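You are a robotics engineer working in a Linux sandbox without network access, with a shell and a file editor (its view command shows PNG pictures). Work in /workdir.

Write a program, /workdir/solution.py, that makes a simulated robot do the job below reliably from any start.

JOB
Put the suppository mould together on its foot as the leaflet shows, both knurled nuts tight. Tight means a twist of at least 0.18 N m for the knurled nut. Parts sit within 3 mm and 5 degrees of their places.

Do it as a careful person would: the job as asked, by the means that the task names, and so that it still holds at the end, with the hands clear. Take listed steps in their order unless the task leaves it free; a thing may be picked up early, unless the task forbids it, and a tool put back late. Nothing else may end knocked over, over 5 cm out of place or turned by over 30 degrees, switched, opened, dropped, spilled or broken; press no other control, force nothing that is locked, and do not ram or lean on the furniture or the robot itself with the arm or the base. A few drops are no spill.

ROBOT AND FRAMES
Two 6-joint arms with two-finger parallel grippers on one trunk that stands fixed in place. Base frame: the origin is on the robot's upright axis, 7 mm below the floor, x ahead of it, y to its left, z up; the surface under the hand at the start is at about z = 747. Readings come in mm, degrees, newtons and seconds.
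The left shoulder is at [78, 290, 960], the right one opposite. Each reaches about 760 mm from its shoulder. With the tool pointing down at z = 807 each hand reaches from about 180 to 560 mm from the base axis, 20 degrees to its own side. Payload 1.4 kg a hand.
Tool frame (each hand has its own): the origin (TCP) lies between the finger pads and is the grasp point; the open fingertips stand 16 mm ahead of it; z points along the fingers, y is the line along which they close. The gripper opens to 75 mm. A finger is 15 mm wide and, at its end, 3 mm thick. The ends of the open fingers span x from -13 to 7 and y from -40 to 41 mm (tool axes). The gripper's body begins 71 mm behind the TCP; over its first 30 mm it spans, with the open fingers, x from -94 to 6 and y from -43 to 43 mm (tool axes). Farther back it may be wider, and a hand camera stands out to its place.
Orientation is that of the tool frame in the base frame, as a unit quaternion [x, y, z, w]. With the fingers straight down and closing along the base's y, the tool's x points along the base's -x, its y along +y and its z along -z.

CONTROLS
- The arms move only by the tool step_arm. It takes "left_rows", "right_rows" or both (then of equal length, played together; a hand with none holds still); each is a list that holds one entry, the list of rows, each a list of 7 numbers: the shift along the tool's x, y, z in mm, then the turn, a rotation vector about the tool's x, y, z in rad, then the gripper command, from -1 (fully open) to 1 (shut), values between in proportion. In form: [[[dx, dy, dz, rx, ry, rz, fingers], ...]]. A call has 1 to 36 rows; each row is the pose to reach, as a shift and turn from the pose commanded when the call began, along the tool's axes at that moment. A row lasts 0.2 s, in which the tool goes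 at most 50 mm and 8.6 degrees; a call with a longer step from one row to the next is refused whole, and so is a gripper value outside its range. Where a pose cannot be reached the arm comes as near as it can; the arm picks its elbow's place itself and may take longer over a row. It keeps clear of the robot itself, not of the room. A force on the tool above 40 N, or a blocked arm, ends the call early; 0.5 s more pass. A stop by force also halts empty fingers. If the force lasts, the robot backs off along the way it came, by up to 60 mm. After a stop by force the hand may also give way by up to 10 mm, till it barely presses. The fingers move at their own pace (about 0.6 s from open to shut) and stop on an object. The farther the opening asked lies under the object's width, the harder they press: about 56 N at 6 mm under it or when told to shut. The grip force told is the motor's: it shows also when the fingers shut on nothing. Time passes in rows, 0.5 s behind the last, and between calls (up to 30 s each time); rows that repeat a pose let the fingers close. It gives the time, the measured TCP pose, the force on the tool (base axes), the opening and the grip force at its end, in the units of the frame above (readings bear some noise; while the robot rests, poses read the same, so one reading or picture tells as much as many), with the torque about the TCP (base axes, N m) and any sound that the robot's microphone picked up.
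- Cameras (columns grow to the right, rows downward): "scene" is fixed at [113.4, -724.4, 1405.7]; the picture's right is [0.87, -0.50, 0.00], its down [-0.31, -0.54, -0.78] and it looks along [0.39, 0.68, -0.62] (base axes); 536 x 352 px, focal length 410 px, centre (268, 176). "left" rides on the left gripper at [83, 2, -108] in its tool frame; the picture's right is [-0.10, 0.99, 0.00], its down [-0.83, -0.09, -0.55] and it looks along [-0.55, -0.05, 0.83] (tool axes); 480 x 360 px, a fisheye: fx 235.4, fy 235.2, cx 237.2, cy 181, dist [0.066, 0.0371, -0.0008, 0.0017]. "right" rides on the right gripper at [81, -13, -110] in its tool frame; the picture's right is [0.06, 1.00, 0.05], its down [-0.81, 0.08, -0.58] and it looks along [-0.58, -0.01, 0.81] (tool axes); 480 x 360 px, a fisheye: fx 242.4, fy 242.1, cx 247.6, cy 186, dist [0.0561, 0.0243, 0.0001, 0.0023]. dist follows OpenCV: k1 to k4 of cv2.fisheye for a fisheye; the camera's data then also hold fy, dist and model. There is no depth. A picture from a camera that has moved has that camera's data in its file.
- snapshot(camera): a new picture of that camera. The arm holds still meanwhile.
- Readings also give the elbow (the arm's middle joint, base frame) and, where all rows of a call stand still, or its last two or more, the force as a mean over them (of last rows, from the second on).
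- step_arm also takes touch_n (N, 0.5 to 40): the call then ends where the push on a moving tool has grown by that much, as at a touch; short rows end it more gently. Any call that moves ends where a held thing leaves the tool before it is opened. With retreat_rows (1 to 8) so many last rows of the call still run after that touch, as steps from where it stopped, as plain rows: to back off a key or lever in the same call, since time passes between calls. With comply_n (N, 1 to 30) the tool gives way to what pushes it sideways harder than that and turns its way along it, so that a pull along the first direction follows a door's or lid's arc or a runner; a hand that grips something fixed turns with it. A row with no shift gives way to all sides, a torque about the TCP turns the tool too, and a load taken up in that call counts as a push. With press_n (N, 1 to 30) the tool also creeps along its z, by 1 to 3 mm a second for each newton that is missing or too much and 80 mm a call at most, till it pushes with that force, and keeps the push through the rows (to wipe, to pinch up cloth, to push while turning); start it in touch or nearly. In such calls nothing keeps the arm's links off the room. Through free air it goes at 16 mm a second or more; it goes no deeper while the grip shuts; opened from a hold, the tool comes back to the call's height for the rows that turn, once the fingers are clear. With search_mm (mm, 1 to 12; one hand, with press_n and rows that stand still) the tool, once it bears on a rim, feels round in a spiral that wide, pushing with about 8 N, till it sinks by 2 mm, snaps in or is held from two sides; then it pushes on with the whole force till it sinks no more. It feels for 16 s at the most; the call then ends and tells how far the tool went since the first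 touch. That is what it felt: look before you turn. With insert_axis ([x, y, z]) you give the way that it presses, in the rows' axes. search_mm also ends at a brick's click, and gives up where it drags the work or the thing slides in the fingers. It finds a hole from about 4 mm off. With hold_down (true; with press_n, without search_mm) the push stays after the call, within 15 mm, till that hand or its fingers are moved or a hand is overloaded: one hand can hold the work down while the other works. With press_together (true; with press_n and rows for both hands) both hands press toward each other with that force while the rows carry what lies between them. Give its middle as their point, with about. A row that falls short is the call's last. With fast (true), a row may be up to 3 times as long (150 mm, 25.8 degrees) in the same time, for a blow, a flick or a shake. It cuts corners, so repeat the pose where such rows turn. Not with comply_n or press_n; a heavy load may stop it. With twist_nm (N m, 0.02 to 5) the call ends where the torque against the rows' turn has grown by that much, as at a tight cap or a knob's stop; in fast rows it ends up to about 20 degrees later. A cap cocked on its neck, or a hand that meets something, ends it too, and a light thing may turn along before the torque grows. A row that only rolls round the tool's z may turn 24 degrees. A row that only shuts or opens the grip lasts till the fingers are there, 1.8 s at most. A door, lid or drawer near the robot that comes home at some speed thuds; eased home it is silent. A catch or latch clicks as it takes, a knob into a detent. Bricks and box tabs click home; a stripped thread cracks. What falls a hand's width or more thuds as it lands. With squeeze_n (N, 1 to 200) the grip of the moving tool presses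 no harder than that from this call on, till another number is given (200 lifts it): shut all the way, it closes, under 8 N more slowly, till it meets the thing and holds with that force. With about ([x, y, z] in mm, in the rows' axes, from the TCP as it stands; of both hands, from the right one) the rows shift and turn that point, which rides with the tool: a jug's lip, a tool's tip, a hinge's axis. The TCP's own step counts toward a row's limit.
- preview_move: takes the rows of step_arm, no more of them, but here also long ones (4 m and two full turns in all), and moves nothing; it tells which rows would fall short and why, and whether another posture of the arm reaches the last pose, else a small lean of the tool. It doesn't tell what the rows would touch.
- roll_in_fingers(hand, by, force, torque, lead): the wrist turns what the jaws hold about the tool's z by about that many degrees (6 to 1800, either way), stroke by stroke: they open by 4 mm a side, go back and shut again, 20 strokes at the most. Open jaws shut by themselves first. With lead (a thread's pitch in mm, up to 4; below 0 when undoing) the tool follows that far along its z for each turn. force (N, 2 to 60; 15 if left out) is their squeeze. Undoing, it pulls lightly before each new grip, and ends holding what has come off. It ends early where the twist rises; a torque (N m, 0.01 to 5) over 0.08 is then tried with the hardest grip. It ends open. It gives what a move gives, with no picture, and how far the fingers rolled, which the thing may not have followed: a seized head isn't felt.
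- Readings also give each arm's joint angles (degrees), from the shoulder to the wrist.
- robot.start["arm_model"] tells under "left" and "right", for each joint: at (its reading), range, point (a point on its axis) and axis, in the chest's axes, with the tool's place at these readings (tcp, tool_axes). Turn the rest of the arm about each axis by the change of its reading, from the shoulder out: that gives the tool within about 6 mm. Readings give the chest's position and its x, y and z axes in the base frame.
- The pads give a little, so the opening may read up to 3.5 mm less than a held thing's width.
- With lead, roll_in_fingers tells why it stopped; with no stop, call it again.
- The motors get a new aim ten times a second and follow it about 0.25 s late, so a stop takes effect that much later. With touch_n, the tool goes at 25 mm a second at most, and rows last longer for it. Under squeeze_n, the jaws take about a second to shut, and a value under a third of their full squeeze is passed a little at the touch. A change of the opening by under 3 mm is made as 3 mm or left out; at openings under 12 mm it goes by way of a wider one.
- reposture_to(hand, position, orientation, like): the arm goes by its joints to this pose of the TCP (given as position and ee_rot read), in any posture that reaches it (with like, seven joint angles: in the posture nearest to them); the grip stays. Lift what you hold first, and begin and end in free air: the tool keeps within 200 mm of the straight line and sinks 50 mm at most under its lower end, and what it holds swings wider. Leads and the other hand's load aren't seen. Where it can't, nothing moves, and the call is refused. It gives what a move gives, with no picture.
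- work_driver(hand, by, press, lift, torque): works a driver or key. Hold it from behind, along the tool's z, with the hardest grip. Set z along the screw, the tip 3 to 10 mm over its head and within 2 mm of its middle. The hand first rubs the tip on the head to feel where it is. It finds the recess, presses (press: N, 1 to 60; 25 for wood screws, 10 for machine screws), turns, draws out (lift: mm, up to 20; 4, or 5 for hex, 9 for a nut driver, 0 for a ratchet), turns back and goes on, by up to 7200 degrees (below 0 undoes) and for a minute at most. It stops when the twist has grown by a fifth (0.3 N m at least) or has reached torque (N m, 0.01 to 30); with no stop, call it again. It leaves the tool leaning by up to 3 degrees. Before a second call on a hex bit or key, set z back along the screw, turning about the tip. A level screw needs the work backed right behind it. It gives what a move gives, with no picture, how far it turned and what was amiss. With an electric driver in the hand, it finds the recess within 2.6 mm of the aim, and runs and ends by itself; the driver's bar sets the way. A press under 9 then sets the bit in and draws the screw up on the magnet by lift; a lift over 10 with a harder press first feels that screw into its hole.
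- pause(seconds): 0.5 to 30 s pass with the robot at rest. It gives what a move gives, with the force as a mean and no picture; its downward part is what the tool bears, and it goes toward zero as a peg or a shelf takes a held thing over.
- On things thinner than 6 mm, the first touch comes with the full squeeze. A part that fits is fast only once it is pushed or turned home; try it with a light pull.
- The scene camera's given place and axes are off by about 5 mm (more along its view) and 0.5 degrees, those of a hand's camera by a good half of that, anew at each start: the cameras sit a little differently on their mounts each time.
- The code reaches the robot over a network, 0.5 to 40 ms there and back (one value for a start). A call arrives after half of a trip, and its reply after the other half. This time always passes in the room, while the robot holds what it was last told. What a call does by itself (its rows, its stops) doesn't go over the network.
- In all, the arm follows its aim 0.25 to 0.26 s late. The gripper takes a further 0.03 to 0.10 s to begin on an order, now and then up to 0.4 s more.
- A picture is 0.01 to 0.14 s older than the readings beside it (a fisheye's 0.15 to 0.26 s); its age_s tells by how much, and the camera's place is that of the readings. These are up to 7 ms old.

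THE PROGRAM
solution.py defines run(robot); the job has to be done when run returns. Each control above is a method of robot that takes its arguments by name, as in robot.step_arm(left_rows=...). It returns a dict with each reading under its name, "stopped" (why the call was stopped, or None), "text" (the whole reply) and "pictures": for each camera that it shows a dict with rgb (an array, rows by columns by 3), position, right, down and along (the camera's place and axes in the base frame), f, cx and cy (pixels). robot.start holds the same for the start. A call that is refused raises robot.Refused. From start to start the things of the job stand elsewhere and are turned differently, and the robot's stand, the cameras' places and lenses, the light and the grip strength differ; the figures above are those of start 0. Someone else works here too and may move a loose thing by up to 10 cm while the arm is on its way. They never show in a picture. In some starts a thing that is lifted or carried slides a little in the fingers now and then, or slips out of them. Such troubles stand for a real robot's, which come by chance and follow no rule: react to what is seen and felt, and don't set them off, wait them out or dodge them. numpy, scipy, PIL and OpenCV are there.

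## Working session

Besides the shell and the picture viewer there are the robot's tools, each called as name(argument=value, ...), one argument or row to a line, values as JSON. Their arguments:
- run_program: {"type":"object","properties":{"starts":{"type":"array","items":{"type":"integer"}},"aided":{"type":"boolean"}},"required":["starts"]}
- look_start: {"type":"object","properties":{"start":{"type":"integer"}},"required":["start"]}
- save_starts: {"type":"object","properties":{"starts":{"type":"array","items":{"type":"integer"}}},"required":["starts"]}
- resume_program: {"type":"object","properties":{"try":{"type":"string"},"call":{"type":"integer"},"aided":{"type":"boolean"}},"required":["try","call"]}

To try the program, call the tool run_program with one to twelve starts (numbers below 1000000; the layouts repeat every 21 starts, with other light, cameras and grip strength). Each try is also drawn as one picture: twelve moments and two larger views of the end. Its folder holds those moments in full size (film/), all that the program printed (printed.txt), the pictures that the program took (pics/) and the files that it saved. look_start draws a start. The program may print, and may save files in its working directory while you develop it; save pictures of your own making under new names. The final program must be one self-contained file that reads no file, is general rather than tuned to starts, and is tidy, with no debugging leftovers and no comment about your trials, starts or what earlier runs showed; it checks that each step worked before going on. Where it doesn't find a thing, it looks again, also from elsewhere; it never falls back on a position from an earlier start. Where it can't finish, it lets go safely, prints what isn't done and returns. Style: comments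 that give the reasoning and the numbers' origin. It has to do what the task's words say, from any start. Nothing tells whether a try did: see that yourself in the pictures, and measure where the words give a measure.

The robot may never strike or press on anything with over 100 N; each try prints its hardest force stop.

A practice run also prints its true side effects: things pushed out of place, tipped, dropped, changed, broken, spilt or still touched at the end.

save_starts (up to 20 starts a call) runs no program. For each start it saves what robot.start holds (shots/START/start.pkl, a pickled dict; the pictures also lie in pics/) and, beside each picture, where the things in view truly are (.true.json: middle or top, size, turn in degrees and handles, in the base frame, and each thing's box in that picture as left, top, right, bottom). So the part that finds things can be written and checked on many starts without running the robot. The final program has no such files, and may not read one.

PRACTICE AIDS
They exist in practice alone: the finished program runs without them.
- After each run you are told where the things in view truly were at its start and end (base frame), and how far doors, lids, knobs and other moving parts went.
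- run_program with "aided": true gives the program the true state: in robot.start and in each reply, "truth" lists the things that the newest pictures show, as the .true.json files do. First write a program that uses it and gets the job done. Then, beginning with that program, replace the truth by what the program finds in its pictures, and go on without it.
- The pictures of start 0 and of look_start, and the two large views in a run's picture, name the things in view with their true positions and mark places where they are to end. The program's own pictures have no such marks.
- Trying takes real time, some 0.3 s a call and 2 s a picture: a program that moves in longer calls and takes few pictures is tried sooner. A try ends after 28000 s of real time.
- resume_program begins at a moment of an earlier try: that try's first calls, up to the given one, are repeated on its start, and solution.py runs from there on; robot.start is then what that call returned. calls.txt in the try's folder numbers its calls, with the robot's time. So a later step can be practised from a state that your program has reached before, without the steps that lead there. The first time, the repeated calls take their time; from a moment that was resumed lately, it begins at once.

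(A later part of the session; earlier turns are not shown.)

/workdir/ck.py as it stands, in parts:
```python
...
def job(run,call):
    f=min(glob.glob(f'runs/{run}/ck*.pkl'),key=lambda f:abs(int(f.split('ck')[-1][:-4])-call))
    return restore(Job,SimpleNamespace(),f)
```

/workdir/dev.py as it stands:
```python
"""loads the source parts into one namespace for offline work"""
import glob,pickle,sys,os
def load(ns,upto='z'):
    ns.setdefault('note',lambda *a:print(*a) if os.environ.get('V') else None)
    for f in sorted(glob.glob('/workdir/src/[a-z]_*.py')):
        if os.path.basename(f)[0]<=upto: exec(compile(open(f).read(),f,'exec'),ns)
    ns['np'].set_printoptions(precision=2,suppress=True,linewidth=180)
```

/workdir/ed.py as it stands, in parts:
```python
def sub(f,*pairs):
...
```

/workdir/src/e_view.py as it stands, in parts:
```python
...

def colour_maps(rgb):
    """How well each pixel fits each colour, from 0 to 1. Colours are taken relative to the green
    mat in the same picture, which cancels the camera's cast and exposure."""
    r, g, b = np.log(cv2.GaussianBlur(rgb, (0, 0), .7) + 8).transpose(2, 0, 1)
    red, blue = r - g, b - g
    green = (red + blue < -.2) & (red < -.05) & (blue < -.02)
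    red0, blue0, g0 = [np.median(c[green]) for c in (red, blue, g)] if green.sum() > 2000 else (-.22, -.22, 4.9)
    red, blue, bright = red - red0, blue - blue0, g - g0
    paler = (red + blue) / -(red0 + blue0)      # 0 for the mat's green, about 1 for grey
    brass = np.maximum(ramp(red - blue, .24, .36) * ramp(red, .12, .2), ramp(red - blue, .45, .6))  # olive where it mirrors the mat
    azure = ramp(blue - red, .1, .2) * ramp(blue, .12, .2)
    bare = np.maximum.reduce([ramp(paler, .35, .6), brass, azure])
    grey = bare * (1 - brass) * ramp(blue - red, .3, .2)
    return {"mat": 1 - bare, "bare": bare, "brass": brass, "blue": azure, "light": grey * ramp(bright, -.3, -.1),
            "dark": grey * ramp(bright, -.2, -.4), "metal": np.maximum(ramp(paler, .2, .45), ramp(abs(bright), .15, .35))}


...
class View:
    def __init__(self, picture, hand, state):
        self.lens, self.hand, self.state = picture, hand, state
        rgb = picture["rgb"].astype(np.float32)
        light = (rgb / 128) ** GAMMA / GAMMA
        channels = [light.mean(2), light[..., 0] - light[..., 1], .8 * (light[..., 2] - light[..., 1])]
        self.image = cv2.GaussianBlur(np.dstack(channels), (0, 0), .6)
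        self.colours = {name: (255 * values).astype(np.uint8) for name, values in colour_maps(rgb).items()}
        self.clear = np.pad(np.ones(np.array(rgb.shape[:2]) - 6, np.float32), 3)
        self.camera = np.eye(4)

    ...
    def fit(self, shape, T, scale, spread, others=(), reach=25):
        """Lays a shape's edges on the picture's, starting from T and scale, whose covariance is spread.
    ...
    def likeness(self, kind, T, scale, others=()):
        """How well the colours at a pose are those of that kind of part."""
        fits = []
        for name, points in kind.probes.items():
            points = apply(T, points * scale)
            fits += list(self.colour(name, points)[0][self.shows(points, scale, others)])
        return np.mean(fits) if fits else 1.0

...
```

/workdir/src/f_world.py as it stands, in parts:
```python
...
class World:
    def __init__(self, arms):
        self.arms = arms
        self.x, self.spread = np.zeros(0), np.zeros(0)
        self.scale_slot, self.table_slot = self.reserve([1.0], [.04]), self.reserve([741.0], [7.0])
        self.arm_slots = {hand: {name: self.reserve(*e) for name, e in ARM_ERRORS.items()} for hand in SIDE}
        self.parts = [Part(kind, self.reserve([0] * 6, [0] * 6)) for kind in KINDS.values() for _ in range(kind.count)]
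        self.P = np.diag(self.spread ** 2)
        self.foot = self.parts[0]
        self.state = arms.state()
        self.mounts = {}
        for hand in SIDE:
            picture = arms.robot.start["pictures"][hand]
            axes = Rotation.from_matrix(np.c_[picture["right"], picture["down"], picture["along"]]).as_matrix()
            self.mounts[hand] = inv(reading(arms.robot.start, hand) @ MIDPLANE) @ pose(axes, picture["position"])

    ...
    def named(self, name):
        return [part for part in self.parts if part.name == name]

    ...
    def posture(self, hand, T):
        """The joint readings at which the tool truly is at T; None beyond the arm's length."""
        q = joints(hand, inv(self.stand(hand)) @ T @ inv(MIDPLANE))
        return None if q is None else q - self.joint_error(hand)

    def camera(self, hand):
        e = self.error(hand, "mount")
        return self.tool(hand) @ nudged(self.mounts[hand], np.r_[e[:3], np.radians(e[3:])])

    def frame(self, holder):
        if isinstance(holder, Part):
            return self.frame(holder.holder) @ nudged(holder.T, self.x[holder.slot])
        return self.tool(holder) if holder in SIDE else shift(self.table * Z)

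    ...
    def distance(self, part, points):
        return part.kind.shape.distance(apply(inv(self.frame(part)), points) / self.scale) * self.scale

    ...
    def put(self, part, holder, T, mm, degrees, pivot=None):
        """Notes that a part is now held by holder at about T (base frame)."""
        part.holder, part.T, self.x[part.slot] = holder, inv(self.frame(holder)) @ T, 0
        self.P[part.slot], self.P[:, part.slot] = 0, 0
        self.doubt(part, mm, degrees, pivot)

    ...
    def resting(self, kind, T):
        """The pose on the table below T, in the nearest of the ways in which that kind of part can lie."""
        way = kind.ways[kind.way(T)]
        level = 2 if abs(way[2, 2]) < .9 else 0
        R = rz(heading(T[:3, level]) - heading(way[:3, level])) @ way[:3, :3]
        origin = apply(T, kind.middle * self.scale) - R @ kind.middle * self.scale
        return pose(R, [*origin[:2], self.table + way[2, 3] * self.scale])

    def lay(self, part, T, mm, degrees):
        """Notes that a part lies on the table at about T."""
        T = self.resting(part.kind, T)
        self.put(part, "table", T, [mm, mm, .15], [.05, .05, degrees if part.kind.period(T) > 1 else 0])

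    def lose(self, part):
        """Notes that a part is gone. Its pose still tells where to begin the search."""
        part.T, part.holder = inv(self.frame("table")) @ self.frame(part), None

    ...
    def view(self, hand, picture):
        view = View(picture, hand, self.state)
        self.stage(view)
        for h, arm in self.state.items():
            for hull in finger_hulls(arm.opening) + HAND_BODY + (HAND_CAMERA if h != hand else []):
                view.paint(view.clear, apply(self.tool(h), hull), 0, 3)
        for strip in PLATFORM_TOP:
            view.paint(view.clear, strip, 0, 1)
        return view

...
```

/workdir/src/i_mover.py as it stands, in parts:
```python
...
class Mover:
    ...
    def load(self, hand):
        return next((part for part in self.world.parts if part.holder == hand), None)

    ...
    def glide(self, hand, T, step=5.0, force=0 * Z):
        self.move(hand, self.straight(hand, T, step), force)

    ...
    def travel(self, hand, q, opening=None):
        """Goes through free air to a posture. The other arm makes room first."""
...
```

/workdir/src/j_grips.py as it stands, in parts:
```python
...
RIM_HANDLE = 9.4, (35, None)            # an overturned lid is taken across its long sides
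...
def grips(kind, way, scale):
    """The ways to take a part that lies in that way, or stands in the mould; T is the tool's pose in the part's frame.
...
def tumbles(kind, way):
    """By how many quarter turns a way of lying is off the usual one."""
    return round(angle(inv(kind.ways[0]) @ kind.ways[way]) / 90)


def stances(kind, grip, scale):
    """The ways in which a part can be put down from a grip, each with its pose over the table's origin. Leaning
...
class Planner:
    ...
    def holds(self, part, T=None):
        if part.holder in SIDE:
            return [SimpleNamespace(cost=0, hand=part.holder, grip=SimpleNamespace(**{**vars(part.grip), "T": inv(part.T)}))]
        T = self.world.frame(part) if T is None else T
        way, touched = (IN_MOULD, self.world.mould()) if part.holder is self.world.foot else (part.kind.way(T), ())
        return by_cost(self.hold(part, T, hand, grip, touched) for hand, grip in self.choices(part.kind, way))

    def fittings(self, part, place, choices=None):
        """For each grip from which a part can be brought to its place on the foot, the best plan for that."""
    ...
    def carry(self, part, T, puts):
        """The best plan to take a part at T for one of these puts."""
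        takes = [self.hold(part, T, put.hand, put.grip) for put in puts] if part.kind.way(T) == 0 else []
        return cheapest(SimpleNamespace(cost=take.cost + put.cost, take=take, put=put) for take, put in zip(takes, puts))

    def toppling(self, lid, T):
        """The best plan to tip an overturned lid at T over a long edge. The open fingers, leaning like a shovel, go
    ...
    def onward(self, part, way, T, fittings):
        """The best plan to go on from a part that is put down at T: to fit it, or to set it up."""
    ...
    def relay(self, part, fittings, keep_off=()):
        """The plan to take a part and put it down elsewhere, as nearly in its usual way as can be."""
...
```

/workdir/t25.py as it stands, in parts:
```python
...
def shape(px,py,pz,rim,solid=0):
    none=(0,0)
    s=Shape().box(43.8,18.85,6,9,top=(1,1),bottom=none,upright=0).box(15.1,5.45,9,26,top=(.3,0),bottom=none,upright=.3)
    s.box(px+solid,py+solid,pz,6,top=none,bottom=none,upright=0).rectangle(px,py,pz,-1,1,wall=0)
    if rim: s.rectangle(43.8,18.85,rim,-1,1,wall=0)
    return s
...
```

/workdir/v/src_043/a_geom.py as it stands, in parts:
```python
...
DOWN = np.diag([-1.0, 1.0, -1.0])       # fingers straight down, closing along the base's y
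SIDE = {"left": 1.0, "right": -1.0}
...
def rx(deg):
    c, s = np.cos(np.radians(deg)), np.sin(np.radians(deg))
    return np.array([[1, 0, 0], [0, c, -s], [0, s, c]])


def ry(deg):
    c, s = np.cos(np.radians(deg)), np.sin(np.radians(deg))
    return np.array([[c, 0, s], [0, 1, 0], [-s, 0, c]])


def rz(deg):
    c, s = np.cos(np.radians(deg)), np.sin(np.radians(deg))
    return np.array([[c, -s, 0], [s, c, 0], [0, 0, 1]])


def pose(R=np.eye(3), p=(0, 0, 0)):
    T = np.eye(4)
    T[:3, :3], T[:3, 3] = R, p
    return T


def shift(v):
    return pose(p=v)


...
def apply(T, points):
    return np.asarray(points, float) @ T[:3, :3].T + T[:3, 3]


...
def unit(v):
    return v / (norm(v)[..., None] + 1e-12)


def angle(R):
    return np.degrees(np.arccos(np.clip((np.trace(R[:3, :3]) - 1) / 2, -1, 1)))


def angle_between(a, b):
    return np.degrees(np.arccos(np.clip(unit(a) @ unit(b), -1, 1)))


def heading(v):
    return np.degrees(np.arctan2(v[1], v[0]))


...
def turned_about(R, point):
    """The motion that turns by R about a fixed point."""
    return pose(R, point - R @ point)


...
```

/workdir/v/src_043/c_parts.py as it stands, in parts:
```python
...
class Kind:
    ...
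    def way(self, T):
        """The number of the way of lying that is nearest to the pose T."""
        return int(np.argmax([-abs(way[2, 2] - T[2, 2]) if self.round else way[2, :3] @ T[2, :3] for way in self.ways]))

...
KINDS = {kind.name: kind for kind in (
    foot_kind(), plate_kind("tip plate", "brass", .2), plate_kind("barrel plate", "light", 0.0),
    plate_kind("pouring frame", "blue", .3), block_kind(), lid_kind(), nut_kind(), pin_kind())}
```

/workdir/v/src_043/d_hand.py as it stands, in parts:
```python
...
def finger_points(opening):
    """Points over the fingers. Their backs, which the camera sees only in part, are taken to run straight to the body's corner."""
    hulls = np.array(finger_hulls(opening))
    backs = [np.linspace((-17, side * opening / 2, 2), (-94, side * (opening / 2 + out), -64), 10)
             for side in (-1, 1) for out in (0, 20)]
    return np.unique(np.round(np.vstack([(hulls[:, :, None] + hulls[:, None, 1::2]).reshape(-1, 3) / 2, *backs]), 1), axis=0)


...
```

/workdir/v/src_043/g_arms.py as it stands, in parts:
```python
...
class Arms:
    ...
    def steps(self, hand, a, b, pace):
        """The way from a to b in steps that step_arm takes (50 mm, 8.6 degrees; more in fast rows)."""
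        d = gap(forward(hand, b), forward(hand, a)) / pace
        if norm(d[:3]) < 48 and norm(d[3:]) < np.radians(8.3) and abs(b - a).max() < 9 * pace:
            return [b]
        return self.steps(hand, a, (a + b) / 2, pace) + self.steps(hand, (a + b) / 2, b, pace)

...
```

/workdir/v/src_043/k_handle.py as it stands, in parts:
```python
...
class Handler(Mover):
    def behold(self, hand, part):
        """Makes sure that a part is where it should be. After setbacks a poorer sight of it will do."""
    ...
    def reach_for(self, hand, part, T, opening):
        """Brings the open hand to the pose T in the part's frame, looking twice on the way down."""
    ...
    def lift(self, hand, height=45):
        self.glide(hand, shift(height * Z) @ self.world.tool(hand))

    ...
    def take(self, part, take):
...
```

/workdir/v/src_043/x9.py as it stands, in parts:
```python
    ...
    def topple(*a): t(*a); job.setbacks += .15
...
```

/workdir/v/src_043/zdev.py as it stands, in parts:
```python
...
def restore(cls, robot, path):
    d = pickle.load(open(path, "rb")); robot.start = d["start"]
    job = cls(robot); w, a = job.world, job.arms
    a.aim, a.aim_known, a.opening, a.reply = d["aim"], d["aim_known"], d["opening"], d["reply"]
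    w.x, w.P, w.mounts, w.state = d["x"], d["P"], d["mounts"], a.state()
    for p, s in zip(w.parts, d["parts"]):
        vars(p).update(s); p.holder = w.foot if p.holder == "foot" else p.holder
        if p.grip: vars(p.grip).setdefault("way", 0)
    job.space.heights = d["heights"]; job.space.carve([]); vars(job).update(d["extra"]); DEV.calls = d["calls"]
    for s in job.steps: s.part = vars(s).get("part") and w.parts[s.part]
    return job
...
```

View /workdir/v/m.png

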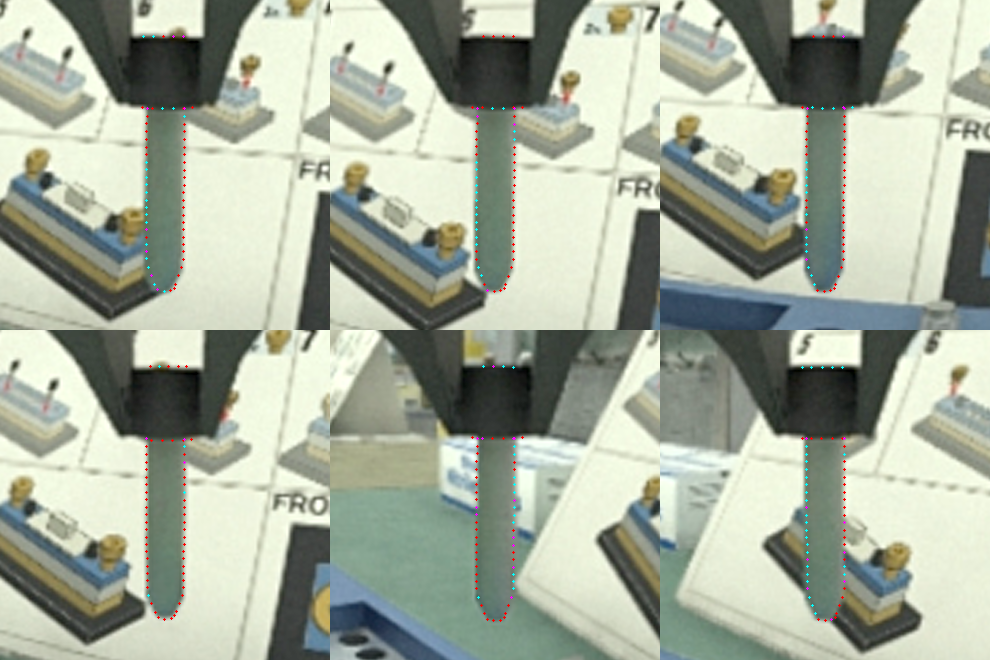

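```bash
cd /workdir && export OMP_NUM_THREADS=1 OPENBLAS_NUM_THREADS=1 && cat > t30.py <<'E'
from lk import *
import sys
for run in sys.argv[1:]:
  rows={'left':[], 'right':[]}
  for f in sorted(glob.glob(f'runs/{run}/look*.pkl'))[::2]:
    d=pickle.load(open(f,'rb'));rgb=cv2.imdecode(d['lens']['rgb'],1).astype(np.float32)
    r, g, b = np.log(cv2.GaussianBlur(rgb, (0, 0), .7) + 8).transpose(2, 0, 1)
    red, blue = r - g, b - g
    green = (red + blue < -.2) & (red < -.05) & (blue < -.02)
    rows[d['hand']].append([int(f[-8:-4]),green.mean()]+[np.median(c[green]) for c in (red+blue, g)])
  for h,a in rows.items():
    a=np.array(a)
    if len(a): print(run,h,len(a),'chroma pct',np.percentile(a[:,2],[0,10,50,90,97,100]).round(2),'g',np.percentile(a[:,3],[0,3,10,50,90,100]).round(2))
E
python3 t30.py 044_start78 044_start79 044_start80 044_start81 044_start84 044_start86; R=runs/044_start79; awk '$1>=730' $R/notes.txt | grep -v settle | cut -c1-170 | head -70
```

```text
044_start78 left 2 chroma pct [-0.42 -0.42 -0.41 -0.41 -0.41 -0.41] g [4.71 4.71 4.71 4.71 4.71 4.71]
044_start78 right 45 chroma pct [-0.44 -0.43 -0.41 -0.31 -0.3  -0.29] g [4.36 4.44 4.54 4.7  4.8  4.83]
044_start79 left 56 chroma pct [-0.42 -0.41 -0.41 -0.39 -0.38 -0.36] g [4.77 4.85 4.9  4.98 5.05 5.18]
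044_start79 right 53 chroma pct [-0.53 -0.53 -0.52 -0.51 -0.51 -0.5 ] g [4.88 4.92 4.99 5.07 5.13 5.18]
044_start80 left 10 chroma pct [-0.24 -0.24 -0.24 -0.24 -0.24 -0.24] g [4.96 4.96 4.98 5.02 5.07 5.11]
044_start80 right 72 chroma pct [-0.3  -0.3  -0.29 -0.29 -0.28 -0.28] g [4.9  4.96 5.   5.07 5.13 5.21]
044_start81 left 95 chroma pct [-0.34 -0.33 -0.33 -0.32 -0.31 -0.31] g [4.75 4.79 4.83 4.91 4.98 5.03]
044_start81 right 6 chroma pct [-0.35 -0.35 -0.34 -0.34 -0.34 -0.34] g [4.76 4.76 4.77 4.83 4.9  4.91]
044_start84 left 20 chroma pct [-0.41 -0.41 -0.4  -0.39 -0.39 -0.39] g [4.74 4.74 4.78 4.82 4.87 4.97]
044_start84 right 70 chroma pct [-0.36 -0.36 -0.36 -0.35 -0.35 -0.34] g [4.69 4.75 4.79 4.86 4.92 4.98]
044_start86 left 30 chroma pct [-0.26 -0.25 -0.25 -0.24 -0.24 -0.24] g [4.89 4.89 4.91 5.   5.06 5.1 ]
044_start86 right 117 chroma pct [-0.39 -0.39 -0.38 -0.37 -0.36 -0.35] g [4.83 4.87 4.91 5.01 5.1  5.2 ]
730 DROP lid [-21. -14. 110.] {(-38.0, -96.0, 13.0, 127)}
730 MISHAP practice drop
730 [2316] CHECKPOINT lid
733   look r pour:0.91/0.6/1.9 nut:0.94/1.0/0.3 guid:0.99/0.5/0.3
735   look r pour:0.93/0.6/1.5 nut:0.96/0.9/0.6 guid:1.00/0.5/0.5
737   look r pour:0.94/0.6/1.7 nut:0.84/0.9/1.9 !guid:0.86/0.1/0.5
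740   look r foot:0.92/0.4/1.0 pour:0.96/0.6/2.3 nut:0.98/0.9/3.1 nut:0.92/0.9/0.7 guid:1.00/0.5/1.2
740   triangulated lid 0.78 [-38. -94.  20.] 141.30
740 pick right lid 0 0 way 1
742   look r foot:0.99/0.4/2.4 pour:0.93/0.6/4.2 lid:0.69/1.0/3.3 nut:0.96/0.9/0.8 nut:0.96/1.0/2.4 guid:0.83/0.5/0.4 guid:1.00/0.4/0.3
745   look r foot:0.99/0.3/0.9 pour:0.91/0.6/3.0 lid:0.58/1.0/4.0 nut:0.84/0.5/2.6 nut:1.00/1.0/2.1 guid:0.82/0.5/0.7 guid:0.83/0.3/0.6
750   shut 28.60 33.95
750 MISHAP the lid is not between the fingers
750 [2372] CHECKPOINT lid
754   look r foot:0.99/0.3/0.8 pour:0.90/0.6/2.5 nut:0.91/0.7/2.8 nut:1.00/1.0/1.2 guid:0.85/0.5/0.7 guid:0.89/0.3/0.5
756   look r foot:0.99/0.4/1.1 pour:0.89/0.6/1.7 nut:0.86/0.9/0.4 nut:0.94/1.0/1.8 guid:0.94/0.4/0.6
758   look r nut:0.98/0.9/2.5
761   look r foot:1.00/0.3/1.4 pour:0.95/0.4/2.2 nut:0.98/0.9/0.4 guid:0.77/0.5/0.3
761 pick right lid 10 0 way 1
763   look r foot:0.73/0.4/2.4 pour:0.94/0.6/0.8 lid:0.77/1.0/1.5 nut:0.99/0.9/2.3 !guid:0.80/0.2/0.1
765   look r foot:0.96/0.4/1.4 pour:0.92/0.6/3.5 lid:0.81/1.0/2.5 nut:0.98/0.8/3.5 !guid:0.86/0.2/0.1
770   shut 30.30 33.95
771   look r foot:0.86/0.4/2.1 pour:0.87/0.5/1.3 !lid:0.53/0.7/2.0 nut:0.92/0.3/0.7 guid:0.75/0.4/0.5 !guid:0.76/0.2/0.4
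771   in hand [-1.19  0.72 -0.68] [-0.21 -0.25 -0.02]
773   look r foot:0.71/0.4/2.1 pour:0.94/0.6/1.1 lid:0.70/0.7/3.5 nut:0.98/0.9/1.7 !guid:0.82/0.2/0.1
773 set down lid [324.96 -28.59 757.73]
776   look r pour:0.88/0.4/1.6 lid:0.71/0.7/1.3
778   lower [-1.13 -2.23 -0.86] [-0.32  0.05  0.01] [-1.6, -1.4, 1.8] 2.17
782   look r pour:0.88/0.4/1.5 lid:0.84/1.0/3.2 nut:0.72/0.5/0.7
782 [2448] CHECKPOINT lid
782 topple right 1 0.12
784   look r lid:0.87/1.0/1.4 !nut:0.48/0.1/0.3
786   look r !pour:1.00/0.0/0.2 lid:0.91/1.0/0.6
789   lag [-0.75  0.04]
790   lag [-0.81 -1.13]
791   lag [-1.61 -0.09]
792 [2476] CHECKPOINT lid
795   look l 
798   look l nut:0.84/0.9/1.3
800   look l 
800   triangulated lid 0.80 [51. 97. 12.] 127.31
802   look l lid:0.82/1.0/2.4
805   look l pour:0.93/0.6/1.2 !lid:0.55/1.0/1.6 nut:0.87/0.9/1.3 !guid:0.87/0.2/0.5
807   look l lid:0.58/1.0/2.0 nut:0.82/0.9/0.8
807 MISHAP there is no way to get at the lid
807 [2523] CHECKPOINT lid
811   look l lid:0.91/1.0/1.2
811 pull left lid [40.71 -0.81  1.92] [-40.   0.   0.] lean 121.92 8
813   look l pour:0.90/0.3/1.5 lid:0.66/1.0/1.4 nut:0.87/0.9/0.8 !guid:0.93/0.3/0.3
816   look l pour:0.79/0.2/0.3 lid:0.62/1.0/1.0 nut:0.90/0.9/1.1 !guid:0.87/0.2/0.6
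820   haul [-3.   0.  -2.5] [20.44 -6.14 11.25]
821   haul [-1.5  -0.61 -2.5 ] [12.45  1.31  8.83]
822   haul [-0.25 -0.48 -2.5 ] [4.59 2.72 8.74]
823   haul [ 0.2  -0.21 -2.5 ] [1.85 0.61 8.82]
827   look l pour:0.97/0.4/0.7 !lid:0.33/0.7/2.4 nut:0.86/0.9/1.5 guid:0.59/0.3/0.3
827 MISHAP the lid is not where it was
827 [2568] CHECKPOINT lid
831   look l !lid:0.30/0.8/2.7 nut:0.94/0.9/1.1
831 GONE lid None [311.22 -77.47  25.22] 2
833   look l 
836   look l nut:0.92/0.8/0.7 !guid:0.85/0.3/0.2
838   look l 
838   triangulated lid 0.81 [ 39. 130.  13.] 123.01
840   look l pour:0.94/0.6/1.5 lid:0.93/1.0/1.8 nut:0.89/0.9/0.9 !guid:0.77/0.2/0.2
842   look l lid:0.98/1.0/3.8
845   look r pour:0.93/0.6/3.1 lid:0.89/1.0/1.6 guid:0.92/0.3/1.2
845 MISHAP there is no way to get at the lid
845 [2617] CHECKPOINT lid
849   look r nut:0.97/0.6/1.7
849 pull left lid [-35.18   7.33   0.88] [-20.    34.64   0.  ] lean 126.66 12
```

```bash
cd /workdir && export OMP_NUM_THREADS=1 OPENBLAS_NUM_THREADS=1 && cat src/h_space.py ck.py && ls runs/044_start79/ck8*.pkl && python3 mont.py 2>&1 | head -3; python3 - <<'E'
import cv2,numpy as np
ims=[cv2.resize(cv2.imread(f'runs/044_start79/look{c:04d}.jpg'),(480,360)) for c in (782,786,802,840)]
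cv2.imwrite('v/m.png',np.vstack([np.hstack(ims[:2]),np.hstack(ims[2:])]))
E
```

```text
# ----------------------------------------------------------------------------------------------
# Room to move in
# ----------------------------------------------------------------------------------------------

CELL = 10
HAND_POINTS = np.vstack(HAND_BODY + HAND_CAMERA)


class Space:
    """Whatever is not of the kit (leaflet, bottle, boxes) is mapped without being recognised: a point
    is free if some view looks through it onto the mat or a known part, and so is all above it."""

    def __init__(self, world):
        self.world = world
        self.cells = np.moveaxis(np.mgrid[0:1000:CELL, -900:900:CELL, 0:1][..., 0], 0, -1)
        # What has not been seen counts as tall, but not near the shoulders, where the hands start.
        reach = np.min([norm(self.cells[..., :2] - shoulder[:2]) for shoulder in SHOULDER.values()], 0)
        self.heights = np.where(reach < 400, 45.0, 240.0)
        self.field = None

    def carve(self, views):
        world = self.world
        for view in views:
            free = cv2.medianBlur((view.colours["mat"] > 127).astype(np.uint8), 5)
            for part in world.parts:
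                if part.holder == "table" and (unit(world.hull(part) - view.eye) @ view.camera[:3, 2] > .1).all():
                    view.paint(free, world.hull(part), 1, 3)
            free = cv2.erode(free * view.clear, np.ones((3, 3)))
            for height in (130, 80, 45, 20, 0):
                seen = sample(free, view.project(self.cells + (world.table + height) * Z)) > .5
                self.heights[seen] = np.minimum(self.heights[seen], height)
        x, y, z = self.cells[..., :1], self.cells[..., 1:2], np.arange(0, 400, CELL)
        taken = (z < self.heights[..., None]) | (x < PLATFORM[0]) & (abs(y) < PLATFORM[1]) & (z + world.table < PLATFORM[2])
        self.field = (ndimage.distance_transform_edt(~taken) - .5) * CELL

    def fixed(self, points):
        """The distance of each point from what is not of the kit."""
        cells = (points - self.cells[0, 0] - self.world.table * Z) / CELL
        return ndimage.map_coordinates(self.field, cells.T, order=1, mode="nearest")

    def room(self, points, ignore=(), enough=30.0):
        """The least distance of the points from everything but the table and the ignored parts."""
        world = self.world
        least = min(enough, self.fixed(points).min())
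        points = points[points[:, 2] < world.table + 100 + least]
        for part in world.parts:
            if part.holder and part.holder not in SIDE and part not in ignore and least > 0:
                origin = (part if part.holder == "table" else world.foot).T[:2, 3]
                radius = (part if part.holder == "table" else world.foot).kind.radius
                near = points[norm(points[:, :2] - origin) < radius * world.scale + least]
                if len(near):
                    least = min(least, world.distance(part, near).min())
        return least

    def hand_room(self, T, opening, touched=(), gone=()):
        """The room round a hand and between its fingers. These may be at the table and at the touched parts."""
        body = apply(T, HAND_POINTS)
        least = self.room(body, gone, min(20.0, body[:, 2].min() - self.world.table))
        fingers = finger_points(round(opening))
        return self.room(apply(T, np.vstack([fingers, fingers[::4] * [1, 0, 1]])), [*touched, *gone], least)

    def strain(self, hand, T, opening, touched=(), gone=(), rise=45):
        """How awkward it is to come down to T from so much higher: 0 if easy, infinite if impossible."""
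        margin = leeway(self.world.posture(hand, T))
        if margin > 0:
            margin = min(margin, leeway(self.world.posture(hand, shift(rise * Z) @ T)) + 2)
        room = self.hand_room(T, opening, touched, gone) if margin > 0 else 0
        return ramp(margin, 15, 0) + 2 * ramp(room, 14, 2) ** 2 if room > 2 else np.inf
"""offline job from a checkpoint"""
from dev import *
import time
load(globals(),'l')
_n=note;exec(open('src/zdev.py').read());note=_n
def job(run,call):
    f=min(glob.glob(f'runs/{run}/ck*.pkl'),key=lambda f:abs(int(f.split('ck')[-1][:-4])-call))
    return restore(Job,SimpleNamespace(),f)
runs/044_start79/ck807.pkl
runs/044_start79/ck81.pkl
runs/044_start79/ck827.pkl
runs/044_start79/ck845.pkl
runs/044_start79/ck866.pkl
runs/044_start79/ck891.pkl
Traceback (most recent call last):
  File "/workdir/mont.py", line 3, in <module>
    out,cols,sc=sys.argv[1],int(sys.argv[2]),float(sys.argv[3]); fs=sys.argv[4:]
```

View /workdir/v/m.png

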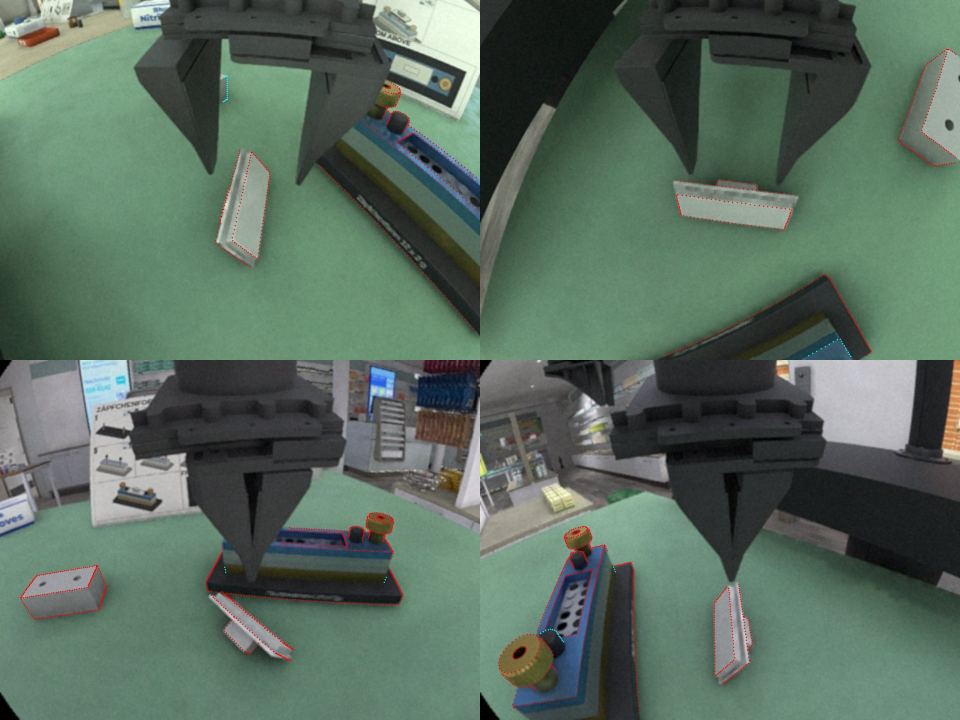

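```bash
cd /workdir && export OMP_NUM_THREADS=1 OPENBLAS_NUM_THREADS=1 && sed -n 1,60p src/d_hand.py && grep -n "LOWEST\|HIGHEST" src/a_geom.py | head -4 && cat > t31.py <<'E'
from ck import *
for c in (807,845):
    j=job('044_start79',c);w,pl=j.world,j.planner
    lid=w.named('lid')[0];T=w.frame(lid)
    print(T.round(2),lid.kind.way(T),lid.holder)
    hs=pl.holds(lid);print([(h.hand,h.grip.lean,round(h.cost,1)) for h in hs], pl.toppling(lid,T))
    g=grips(lid.kind,1,1.0)[0];print((T@g.T).round(2))
E
python3 t31.py
```

```text
# ----------------------------------------------------------------------------------------------
# The hand's own shape, in the tool frame
# ----------------------------------------------------------------------------------------------

# Sections of a finger from its outline in the hand cameras: z, thickness, x of the back edge.
FINGER = np.array([[15.4, 2.8, -2], [9.6, 3.73, -9.5], [1.6, 5.21, -16.8], [-8.4, 6.78, -23.2], [-18.4, 10.03, -29.8],
                   [-33.4, 16.39, -40.1], [-48.4, 22.62, -51], [-59.4, 24.25, -60]])
FINGER_FRONT, FINGERTIP = 6.6, np.array([2.6, 0.0, 15.4])
PAD = np.array([2.0, 0.0, 11.0])        # the middle of the last centimetre of the pads, which does the holding
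FULLY_OPEN = 75.0


def block_points(xs, ys, zs):
    """Points over the faces of a block, closer together than a stud could pass unnoticed."""
    points = np.array(list(itertools.product(*(np.linspace(a, b, 2 + int((b - a) / 12)) for a, b in (xs, ys, zs)))))
    return points[((points == points.min(0)) | (points == points.max(0))).any(1)]


HAND_BODY = [block_points((-94, 7), (-50, 50), (-100, -64)), block_points((-80, -8), (-36, 36), (-240, -100))]
HAND_CAMERA = [block_points((62, 102), (-30, 30), (-135, -95)), block_points((-10, 70), (-15, 15), (-160, -115))]


def finger_hulls(opening):
    """Point sets whose convex hulls make up the two fingers."""
    return [np.array([(x, side * (opening / 2 + y), z) for z, thick, back in FINGER[i:i + 2]
                      for x, y in ((FINGER_FRONT, 0), (FINGER_FRONT, thick), (back, 0), (back, thick * .7))])
            for side in (-1, 1) for i in range(len(FINGER) - 1)]


@functools.cache
def finger_points(opening):
    """Points over the fingers. Their backs, which the camera sees only in part, are taken to run straight to the body's corner."""
    hulls = np.array(finger_hulls(opening))
    backs = [np.linspace((-17, side * opening / 2, 2), (-94, side * (opening / 2 + out), -64), 10)
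             for side in (-1, 1) for out in (0, 20)]
    return np.unique(np.round(np.vstack([(hulls[:, :, None] + hulls[:, None, 1::2]).reshape(-1, 3) / 2, *backs]), 1), axis=0)


class FingerOutline:
    """The fingers' edges as their own camera sees them, in the manner of a Shape."""

    def __init__(self, opening):
        self.shape = Shape()
        z, thick, back = FINGER[1:].T
        for side in (-1, 1):
            lines = [np.c_[FINGER_FRONT + 0 * z, side * (opening / 2 + thick), z]]
            if opening > 40:
                lines.append(np.c_[back, side * opening / 2 + 0 * z, z][:-2])
            for line in lines:
                for a, b in zip(line, line[1:]):
                    self.shape.line(a, b, X, X, step=2.0)
            self.shape.edge((FINGERTIP + side * (opening / 2 + 1.2) * Y)[None], Y, X, X, 4.0, 4.0)

    def edges(self, eye):
        return self.shape.samples[:, :3], self.shape.samples[:, 3:6], self.shape.samples[:, 12]

    def hides(self, eye, points, grow):
        return np.zeros(len(points), bool)
[[  0.86   0.28  -0.43 348.76]
 [  0.51  -0.45   0.73 -70.17]
 [  0.01  -0.85  -0.52 757.19]
 [  0.     0.     0.     1.  ]] 2 table
[] None
[[ -0.86   0.17  -0.48 347.55]
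 [ -0.51  -0.3    0.81 -64.13]
 [ -0.01   0.94   0.34 751.47]
 [  0.     0.     0.     1.  ]]
[[  0.6    0.48  -0.64 314.97]
 [  0.8   -0.36   0.48 -65.88]
 [  0.    -0.8   -0.6  758.31]
 [  0.     0.     0.     1.  ]] 2 table
[] None
[[ -0.6    0.21  -0.78 311.94]
 [ -0.8   -0.16   0.58 -61.12]
 [ -0.     0.97   0.26 752.09]
 [  0.     0.     0.     1.  ]]
```

```bash
cd /workdir && export OMP_NUM_THREADS=1 OPENBLAS_NUM_THREADS=1 && cp -r src v/src_044 && cat ed.py && cat src/x9.py src/x10.py && python3 - <<'E'
from ed import sub
sub('f_', '''            likeness = view.likeness(part.kind, fit.T, fit.scale, others)
''','''            likeness = 1 if part.holder in SIDE else view.likeness(part.kind, fit.T, fit.scale, others)   # the fingers feel it
''',
'''    def resting(self, kind, T):
        """The pose on the table below T, in the nearest of the ways in which that kind of part can lie."""
        way = kind.ways[kind.way(T)]
''','''    def resting(self, kind, T, way=None):
        """The pose on the table below T, in this or else the nearest of the ways in which that kind of part can lie."""
        way = kind.ways[kind.way(T) if way is None else way]
''',
'''            T = T @ turned_about(rx(180), kind.middle * self.scale)
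        flat =''','''            T = T @ turned_about(rx(180), kind.middle * self.scale)
        T = T @ pose(rz(180 * (T[2, 1] < 0)))       # of two poses that look alike, the one that the ways of lying list
        flat =''')
sub('j_', '''RIM_HANDLE = 9.4, (35, None)            # an overturned lid is taken across its long sides
STRADDLE = 52.0                         # and set up by fingers so far apart
''','''RIM_HANDLE = 9.4            # an overturned lid is moved by its long sides,
KNOB_HANDLE = 17.5          # and set up by the ends of its knob, reaching in under the raised edge
''',
'''    if kind.name == "lid" and way > 0:
        height, widths = RIM_HANDLE
''','',
'''        R = rz(turn + skew) @ ry(-lean) @ DOWN
''','''        under = overturned and turn % 180 > 0
        if under and (turn, lean) != (90, -30):
            continue
        if overturned:
            height, widths = KNOB_HANDLE if under else RIM_HANDLE, (np.ptp(kind.hull @ lying[1, :3]), widths[1])
        R = rz(turn + skew) @ ry(-lean) @ DOWN
''',
'''    found = []
    for turn, (height''','''    found, overturned = [], kind.name == "lid" and way > 0
    for turn, (height''',
'''                                     width=scale * widths[1 if widths[1] and turn % 180 else 0]))''',
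'''                                     width=scale * widths[1 if widths[1] and turn % 180 else 0], under=under))''',
'''    a nut comes back onto its hub from 25 degrees. Being taller, it also lets the hand lean farther."""
    leans, slack = (-42, 50) if kind.name == "nut" else (-30, 41), 30 if kind.name == "guide pin" else 15
''','''    a nut comes back onto its hub from 25 degrees, a lid from 80. A nut also lets the hand lean farther."""
    leans, slack = {"nut": ((-42, 50), 15), "lid": ((-30, 36), 65), "guide pin": ((-30, 41), 30)}.get(kind.name, ((-30, 41), 15))
''',
'''        if way == now:
            spins = [0]
        else:
            spins = np.array([90, -90]) - heading(grip.T[:3, 1]) if tumbles(kind, way) < tumbles(kind, now) else []
        for spin in spins:
''','''        if way != now and tumbles(kind, way) >= tumbles(kind, now):
            continue
        for spin in np.array([90, -90]) - heading(grip.T[:3, 1]) if kind.round and way != now else [0]:
''',
('    def toppling(','    def onward('),'',
'''self.world.resting(part.kind, T)
        if way == 0:
            return self.carry(part, T, fittings[:8])
        if part.name == "lid":
            return self.toppling(part, T)
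''','''self.world.resting(part.kind, T, way)
        if way == 0:
            return self.carry(part, T, fittings[:8])
''')
sub('k_', ('    def topple(','    def haul('),'',
'''    def reach_for(self, hand, part, T, opening):
        """Brings the open hand to the pose T in the part's frame, looking twice on the way down."""
        world = self.world
        self.travel(hand, self.posture(hand, shift(45 * Z) @ world.frame(part) @ T), opening)
''','''    def reach_for(self, hand, part, T, opening, under=False):
        """Brings the open hand to the pose T in the part's frame, looking twice on the way down. To get under an edge it comes in aslant."""
        world = self.world
        back = Z - .8 * under * unit(world.frame(part)[:3, :3] @ T[:3, 2] * [1, 1, 0])
        self.travel(hand, self.posture(hand, shift(20 * Z + 25 * back) @ world.frame(part) @ T), opening)
''',
'shift(25 * Z) @ world.frame(part) @ T, within=2.5','shift(25 * back) @ world.frame(part) @ T, within=2.5',
'self.glide(hand, shift(3 * Z) @ world.frame(part) @ T)','self.glide(hand, shift(3 * back) @ world.frame(part) @ T)',
'self.reach_for(hand, part, grip.T, take.opening)','self.reach_for(hand, part, grip.T, take.opening, grip.under)',
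'''        self.lift(hand)
        self.behold(hand, part)

    def haul''','''        self.lift(hand)
        if put.grip.under:
            world.lose(part)        # it has tipped over, so where it lies has to be seen anew
        else:
            self.behold(hand, part)

    def haul''')
sub('l_','''            if part.name == "lid" and part.kind.way(part.T) and (plan := planner.toppling(part, world.frame(part))):
                return self.topple(part, plan)
''','')
E
grep -n "def unit" -A3 src/a_geom.py; cat > t31.py <<'E'
from ck import *
k=KINDS['lid']
for way in (1,2,3):
    for g in grips(k,way,1.0):
        if g.under or g.lean==0:
            U=k.ways[way]@g.T
            d=k.shape.distance(apply(g.T,finger_points(round(g.width+9)))).min()
            print(way,g.under,round(g.width,1),'toolz',U[:3,2].round(2),'lidz',k.ways[way][:3,2].round(2),'gap',round(d,1),[(w,round(angle(T))) for w,T in stances(k,g,1.0)])
E
python3 t31.py
```

```text
def sub(f,*pairs):
    import glob
    f=glob.glob(f'/workdir/src/{f}*.py')[0];s=open(f).read()
    for a,b in zip(pairs[::2],pairs[1::2]):
        if isinstance(a,tuple):
            i=s.index(a[0]);j=s.index(a[1],i+1) if a[1] else len(s);s=s[:i]+b+s[j:]
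        else:
            assert s.count(a)==1,(f,a,s.count(a))
            s=s.replace(a,b)
    open(f,'w').write(s)
PATIENCE = 1
def run(robot):
    """from a finished mould with the lid lying about"""
    robot = Counting(robot)
    robot.start = dict(robot.start); robot.start["pictures"] = {h: robot.snapshot(camera=h)["pictures"][h] for h in SIDE}
    job = Job(robot); w = job.world; lid, = w.named("lid")
    for step in job.steps[:-1]:
        p = next(p for p in w.named(step.name) if not p.holder)
        w.put(p, w.foot, w.frame(w.foot) @ shift(step.place), 1.5, .5); step.part, step.done = p, True
    old = w.sightings; w.sightings = lambda v, p, n: [] if p.name in PLATES else old(v, p, n - .1 * (p is w.foot))
    for h in SIDE: job.arms.reposture(h, PARKED[h]); job.fingers(h, 75)
    robot.start["pictures"] = {h: robot.snapshot(camera=h)["pictures"][h] for h in SIDE}
    job.survey(); w.sightings = old
    note("TELL", [(p.name, p.holder is not None, p.kind.way(p.T)) for p in w.parts], w.scale, w.table)
    t = Job.topple
    def topple(*a): t(*a); job.setbacks += .15
    Job.topple = topple
    try: job.accomplish(job.steps[-1]); job.review()
    except Mishap as m: print(m)
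    job.withdraw()
# practice: lets parts fall near the mould
_hover = Job.hover
def hover(self, part, step, put):
    w, hand = self.world, put.hand
    rng = np.random.default_rng(int(w.table * 1e6))
    if not getattr(step, "dropped", 0) and rng.random() < (.25 if part.name in PLATES else .5):
        T = shift((step.mouth * w.scale + 25) * Z) @ put.T @ put.grip.T
        stops = self.route(hand, self.arms.q(hand), self.posture(hand, T))
        path = np.vstack([np.linspace(u, v, 2 + int(norm(v - u))) for u, v in zip(stops, stops[1:])])
        near = [q for q in path if (abs(apply(inv(w.frame(w.foot)) @ w.tool(hand, q) @ part.T, part.kind.middle)[:2]) < [125, 60]).all()]
        self.travel(hand, near[rng.integers(len(near))])
        at = apply(inv(w.frame(w.foot)), w.middle(part))
        self.fingers(hand, min(75, part.grip.width + 25)); self.fingers(hand, 0)
        truth = self.robot.snapshot(camera=hand).get("truth", []) + self.robot.snapshot(camera="scene").get("truth", [])
        foot = next((t for t in truth if "foot" in t["name"]), None)
        note("DROP", part.name, at.round(), foot and {(*(w.foot.T[:3, :3].T @ (np.array(t["centre"]) - foot["centre"]) + [0, 0, 34]).round().tolist(), t["tilt"]) for t in truth if part.name in t["name"]})
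        step.dropped = True
        raise Mishap("practice drop")
    step.dropped = True
    return _hover(self, part, step, put)
Job.hover = hover
PATIENCE = 8
74:def unit(v):
75-    return v / (norm(v)[..., None] + 1e-12)
76-
77-
1 False 32.5 toolz [ 0.  0. -1.] lidz [ 0.   -0.79 -0.62] gap 5.5 [(1, 128)]
1 True 30.0 toolz [-0.   -0.5  -0.87] lidz [ 0.   -0.79 -0.62] gap -2.1 [(1, 128)]
1 False 32.5 toolz [ 0.  0. -1.] lidz [ 0.   -0.79 -0.62] gap 5.5 [(1, 128)]
2 False 37.7 toolz [ 0.  0. -1.] lidz [ 0. -0. -1.] gap 5.1 [(2, 180)]
2 True 30.0 toolz [-0.   -0.5  -0.87] lidz [ 0. -0. -1.] gap -2.7 [(1, 180), (2, 180)]
2 False 37.7 toolz [ 0.  0. -1.] lidz [ 0. -0. -1.] gap 5.1 [(2, 180)]
3 False 26.0 toolz [ 0.  0. -1.] lidz [ 0. -1.  0.] gap 2.7 [(3, 90)]
3 True 30.0 toolz [-0.   -0.5  -0.87] lidz [ 0. -1.  0.] gap -1.8 [(3, 90)]
3 False 26.0 toolz [ 0.  0. -1.] lidz [ 0. -1.  0.] gap 2.7 [(3, 90)]
```

```bash
cd /workdir && export OMP_NUM_THREADS=1 OPENBLAS_NUM_THREADS=1 && sed -i 's/(turn, lean) != (90, -30)/(turn, lean) != (270, -30)/' src/j_grips.py && python3 t31.py && cat > t32.py <<'E'
from ck import *
for run,c in (('044_start79',782),('044_start79',807),('044_start79',845),('044_start82',921),('044_start82',947),('044_start82',996)):
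    j=job(run,c);w,pl=j.world,j.planner
    lid=w.named('lid')[0];T=w.frame(lid) if lid.holder else w.frame('table')@lid.T
    T=T@pose(rz(180*(T[2,1]<0)));w.lay(lid,T,1,1)
    t=time.time();fit=pl.fittings(lid,j.steps[-1].place)
    hs=pl.holds(lid);print(run,c,lid.T[:2,3].round(),lid.kind.way(lid.T),[(h.hand[0],h.grip.lean,h.grip.under,round(h.cost,1)) for h in hs if h.grip.under],len(hs))
    p=pl.relay(lid,fit);print('  ',p and (p.take.hand,p.take.grip.under,p.way,round(p.cost,1),p.put.T[:3,3].round(),round(angle_between(p.put.T[:3,2],Z))),round(time.time()-t,1))
E
python3 t32.py; ls runs/044_start82/ck9*.pkl runs/044_start82/ck8*.pkl
```

```text
1 False 32.5 toolz [ 0.  0. -1.] lidz [ 0.   -0.79 -0.62] gap 5.5 [(1, 128)]
1 False 32.5 toolz [ 0.  0. -1.] lidz [ 0.   -0.79 -0.62] gap 5.5 [(1, 128)]
1 True 30.0 toolz [ 0.    0.5  -0.87] lidz [ 0.   -0.79 -0.62] gap 1.8 [(0, 62), (1, 128)]
2 False 37.7 toolz [ 0.  0. -1.] lidz [ 0. -0. -1.] gap 5.1 [(2, 180)]
2 False 37.7 toolz [ 0.  0. -1.] lidz [ 0. -0. -1.] gap 5.1 [(2, 180)]
2 True 30.0 toolz [ 0.    0.5  -0.87] lidz [ 0. -0. -1.] gap -2.7 [(1, 128), (2, 180), (3, 114)]
3 False 26.0 toolz [ 0.  0. -1.] lidz [ 0. -1.  0.] gap 2.7 [(3, 90)]
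3 False 26.0 toolz [ 0.  0. -1.] lidz [ 0. -1.  0.] gap 2.7 [(3, 90)]
3 True 30.0 toolz [ 0.    0.5  -0.87] lidz [ 0. -1.  0.] gap 2.3 [(0, 24), (3, 90)]
044_start79 782 [325. -31.] 1 [('r', -30, True, np.float64(0.5))] 16
   ('right', True, 0, np.float64(1.1), array([320., -31., 752.]), 62) 0.2
044_start79 807 [348. -69.] 1 [('r', -30, True, np.float64(0.5))] 17
   ('right', True, 0, np.float64(1.1), array([320., -31., 752.]), 62) 0.2
044_start79 845 [315. -66.] 1 [] 19
   ('left', False, 1, np.float64(0.5), array([345.,  49., 758.]), 128) 0.3
044_start82 921 [412. 164.] 1 [('l', -30, True, np.float64(0.5))] 8
   ('left', True, 0, np.float64(1.1), array([326.,  30., 749.]), 62) 0.2
044_start82 947 [372.  92.] 1 [('l', -30, True, np.float64(0.5))] 16
   ('left', True, 0, np.float64(1.1), array([326.,  30., 749.]), 62) 0.1
044_start82 996 [311. -17.] 1 [('l', -30, True, np.float64(2.0))] 11
   ('left', True, 0, np.float64(2.6), array([326.,  30., 749.]), 62) 0.1
runs/044_start82/ck833.pkl
runs/044_start82/ck840.pkl
runs/044_start82/ck855.pkl
runs/044_start82/ck874.pkl
runs/044_start82/ck906.pkl
runs/044_start82/ck919.pkl
runs/044_start82/ck92.pkl
runs/044_start82/ck932.pkl
runs/044_start82/ck945.pkl
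runs/044_start82/ck960.pkl
runs/044_start82/ck974.pkl
runs/044_start82/ck989.pkl
```

```bash
cd /workdir && export OMP_NUM_THREADS=1 OPENBLAS_NUM_THREADS=1 && python3 - <<'E'
from ed import sub
sub('e_','''def colour_maps(rgb):
    """How well each pixel fits each colour, from 0 to 1. Colours are taken relative to the green
    mat in the same picture, which cancels the camera's cast and exposure."""
''','''def colour_maps(rgb, tints):
    """How well each pixel fits each colour, from 0 to 1. Colours are taken relative to the green mat in the
    same picture, which cancels the camera's cast and exposure. tints collects how green the mat is to this camera."""
''',
'(red + blue < -.2) &','(red + blue < min(-.2, .8 * np.median(tints or [0]))) &',
'''    red, blue, bright = red - red0''','''    tints.append(red0 + blue0)
    red, blue, bright = red - red0''',
'def __init__(self, picture, hand, state):','def __init__(self, picture, hand, state, tints):',
'colour_maps(rgb).items()','colour_maps(rgb, tints).items()')
sub('f_','''        self.mounts = {}
''','''        self.mounts, self.tints = {}, {hand: [] for hand in SIDE}
''')
s=open('src/f_world.py').read();assert s.count('View(picture, hand, self.state)')==2
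open('src/f_world.py','w').write(s.replace('View(picture, hand, self.state)','View(picture, hand, self.state, self.tints[hand])'))
sub('zdev','vars(p.grip).setdefault("way", 0)','vars(p.grip).setdefault("under", False)')
E
python3 build.py x0 runs/044_start82/ck906.pkl; cat off.py | head -30
```

```text
"""offline replay of survey logs"""
from dev import *
import time
load(globals(),'f')
LOG=[]
def trace(tag,view,part,fit): LOG.append((tag,view,part,fit))
NAMES={'mould foot':'foot','dust lid':'lid','knurled nut':'nut'}
class FakeArms:
    def __init__(s,L): s.robot=SimpleNamespace(start=L[0][1]); s.st={}; s.set(L[0][1])
    def set(s,r):
        for h in SIDE:
            q=joints(h,reading(r,h)); sw=s.st[h].swung if h in s.st else 0
            if h in s.st: sw=np.clip(sw+(q[0]-s.st[h].q[0])/.27,-1,1)
            s.st[h]=SimpleNamespace(q=q,swung=sw,opening=r[h+'_opening'])
    def state(s): return dict(s.st)
def overlay(w,v,k=1):
    im=cv2.resize(v.lens['rgb'][...,::-1],None,fx=k,fy=k,interpolation=cv2.INTER_CUBIC).copy()
    m=cv2.resize(v.clear,None,fx=k,fy=k)<.5; im[m]=im[m]*.7+[40,0,0]
    v.camera=w.camera(v.hand)
    for p in w.parts:
        if p.holder:
            o=Outline(v,p.kind.shape,w.frame(p),w.scale,w.others(p))
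            for u in o.uv: cv2.circle(im,tuple(np.round((u+.5)*k-.5).astype(int)),1 if k>2 else 0,(0,0,255) if p in v.seen else (255,255,0),-1)
    return im[::-1,::-1]
def things_of(L):
    things={}
    for e in L:
        for t in e[1].get('truth',[]): things.setdefault(tuple(t['centre']),t)
    return list(things.values())
def report(w,things):
```

resume_program(
  try="044_start82",
  call=906,
)

```text
start 82: the program crashed; ended at 2646 s after 0 calls; force stops 0; side effects: the hand isn't clear of sm lid; picture: runs/045_start82/film.png
truly, at the start (base frame, mm): tip plate middle [296.0, 81.0, 744.0], turned -38.0 degrees; barrel plate middle [624.0, -311.0, 746.0], turned 131.0 degrees; pouring frame middle [528.0, 150.0, 742.0], turned -108.0 degrees; guide pin middle [442.0, -108.0, 743.0], turned -171.0 degrees; guide pin middle [469.0, -242.0, 743.0], turned 60.0 degrees; dust lid middle [374.0, -171.0, 750.0], turned -145.0 degrees; knurled nut middle [616.0, -153.0, 751.0], turned -139.0 degrees; knurled nut middle [479.0, -364.0, 751.0], turned 14.0 degrees; pin block middle [433.0, 21.0, 754.0], turned -87.0 degrees; mould foot middle [540.0, -76.0, 771.0], turned -88.0 degrees
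truly, at the end (base frame, mm): tip plate middle [442.0, -174.0, 761.0], turned -98.0 degrees; barrel plate middle [442.0, -174.0, 777.0], turned -99.0 degrees; pouring frame middle [442.0, -173.0, 792.0], turned -99.0 degrees; guide pin middle [450.0, -119.0, 785.0], turned -15.0 degrees; guide pin middle [434.0, -228.0, 785.0], turned -174.0 degrees; dust lid middle [412.0, 174.0, 750.0], turned -29.0 degrees; knurled nut middle [454.0, -95.0, 812.0], turned 136.0 degrees; knurled nut middle [430.0, -252.0, 812.0], turned -179.0 degrees; pin block middle [433.0, 21.0, 754.0], turned -87.0 degrees; mould foot middle [442.0, -173.0, 771.0], turned -99.0 degrees; box of nitrile gloves middle [733.0, 375.0, 768.0], turned -134.0 degrees; leaflet middle [790.0, -31.0, 866.0], turned -87.0 degrees
Traceback (most recent call last):
  File "solution.py", line 2280, in run
    job = Job(robot)
  File "solution.py", line 1929, in __init__
    super().__init__(robot)
    ~~~~~~~~~~~~~~~~^^^^^^^
  File "solution.py", line 1233, in __init__
    self.world = World(self.arms)
                 ~~~~~^^^^^^^^^^^
  File "solution.py", line 681, in __init__
    picture = arms.robot.start["pictures"][hand]
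              ~~~~~~~~~~~~~~~~~~~~~~~~~~~~^^^^^^
KeyError: 'right'
```

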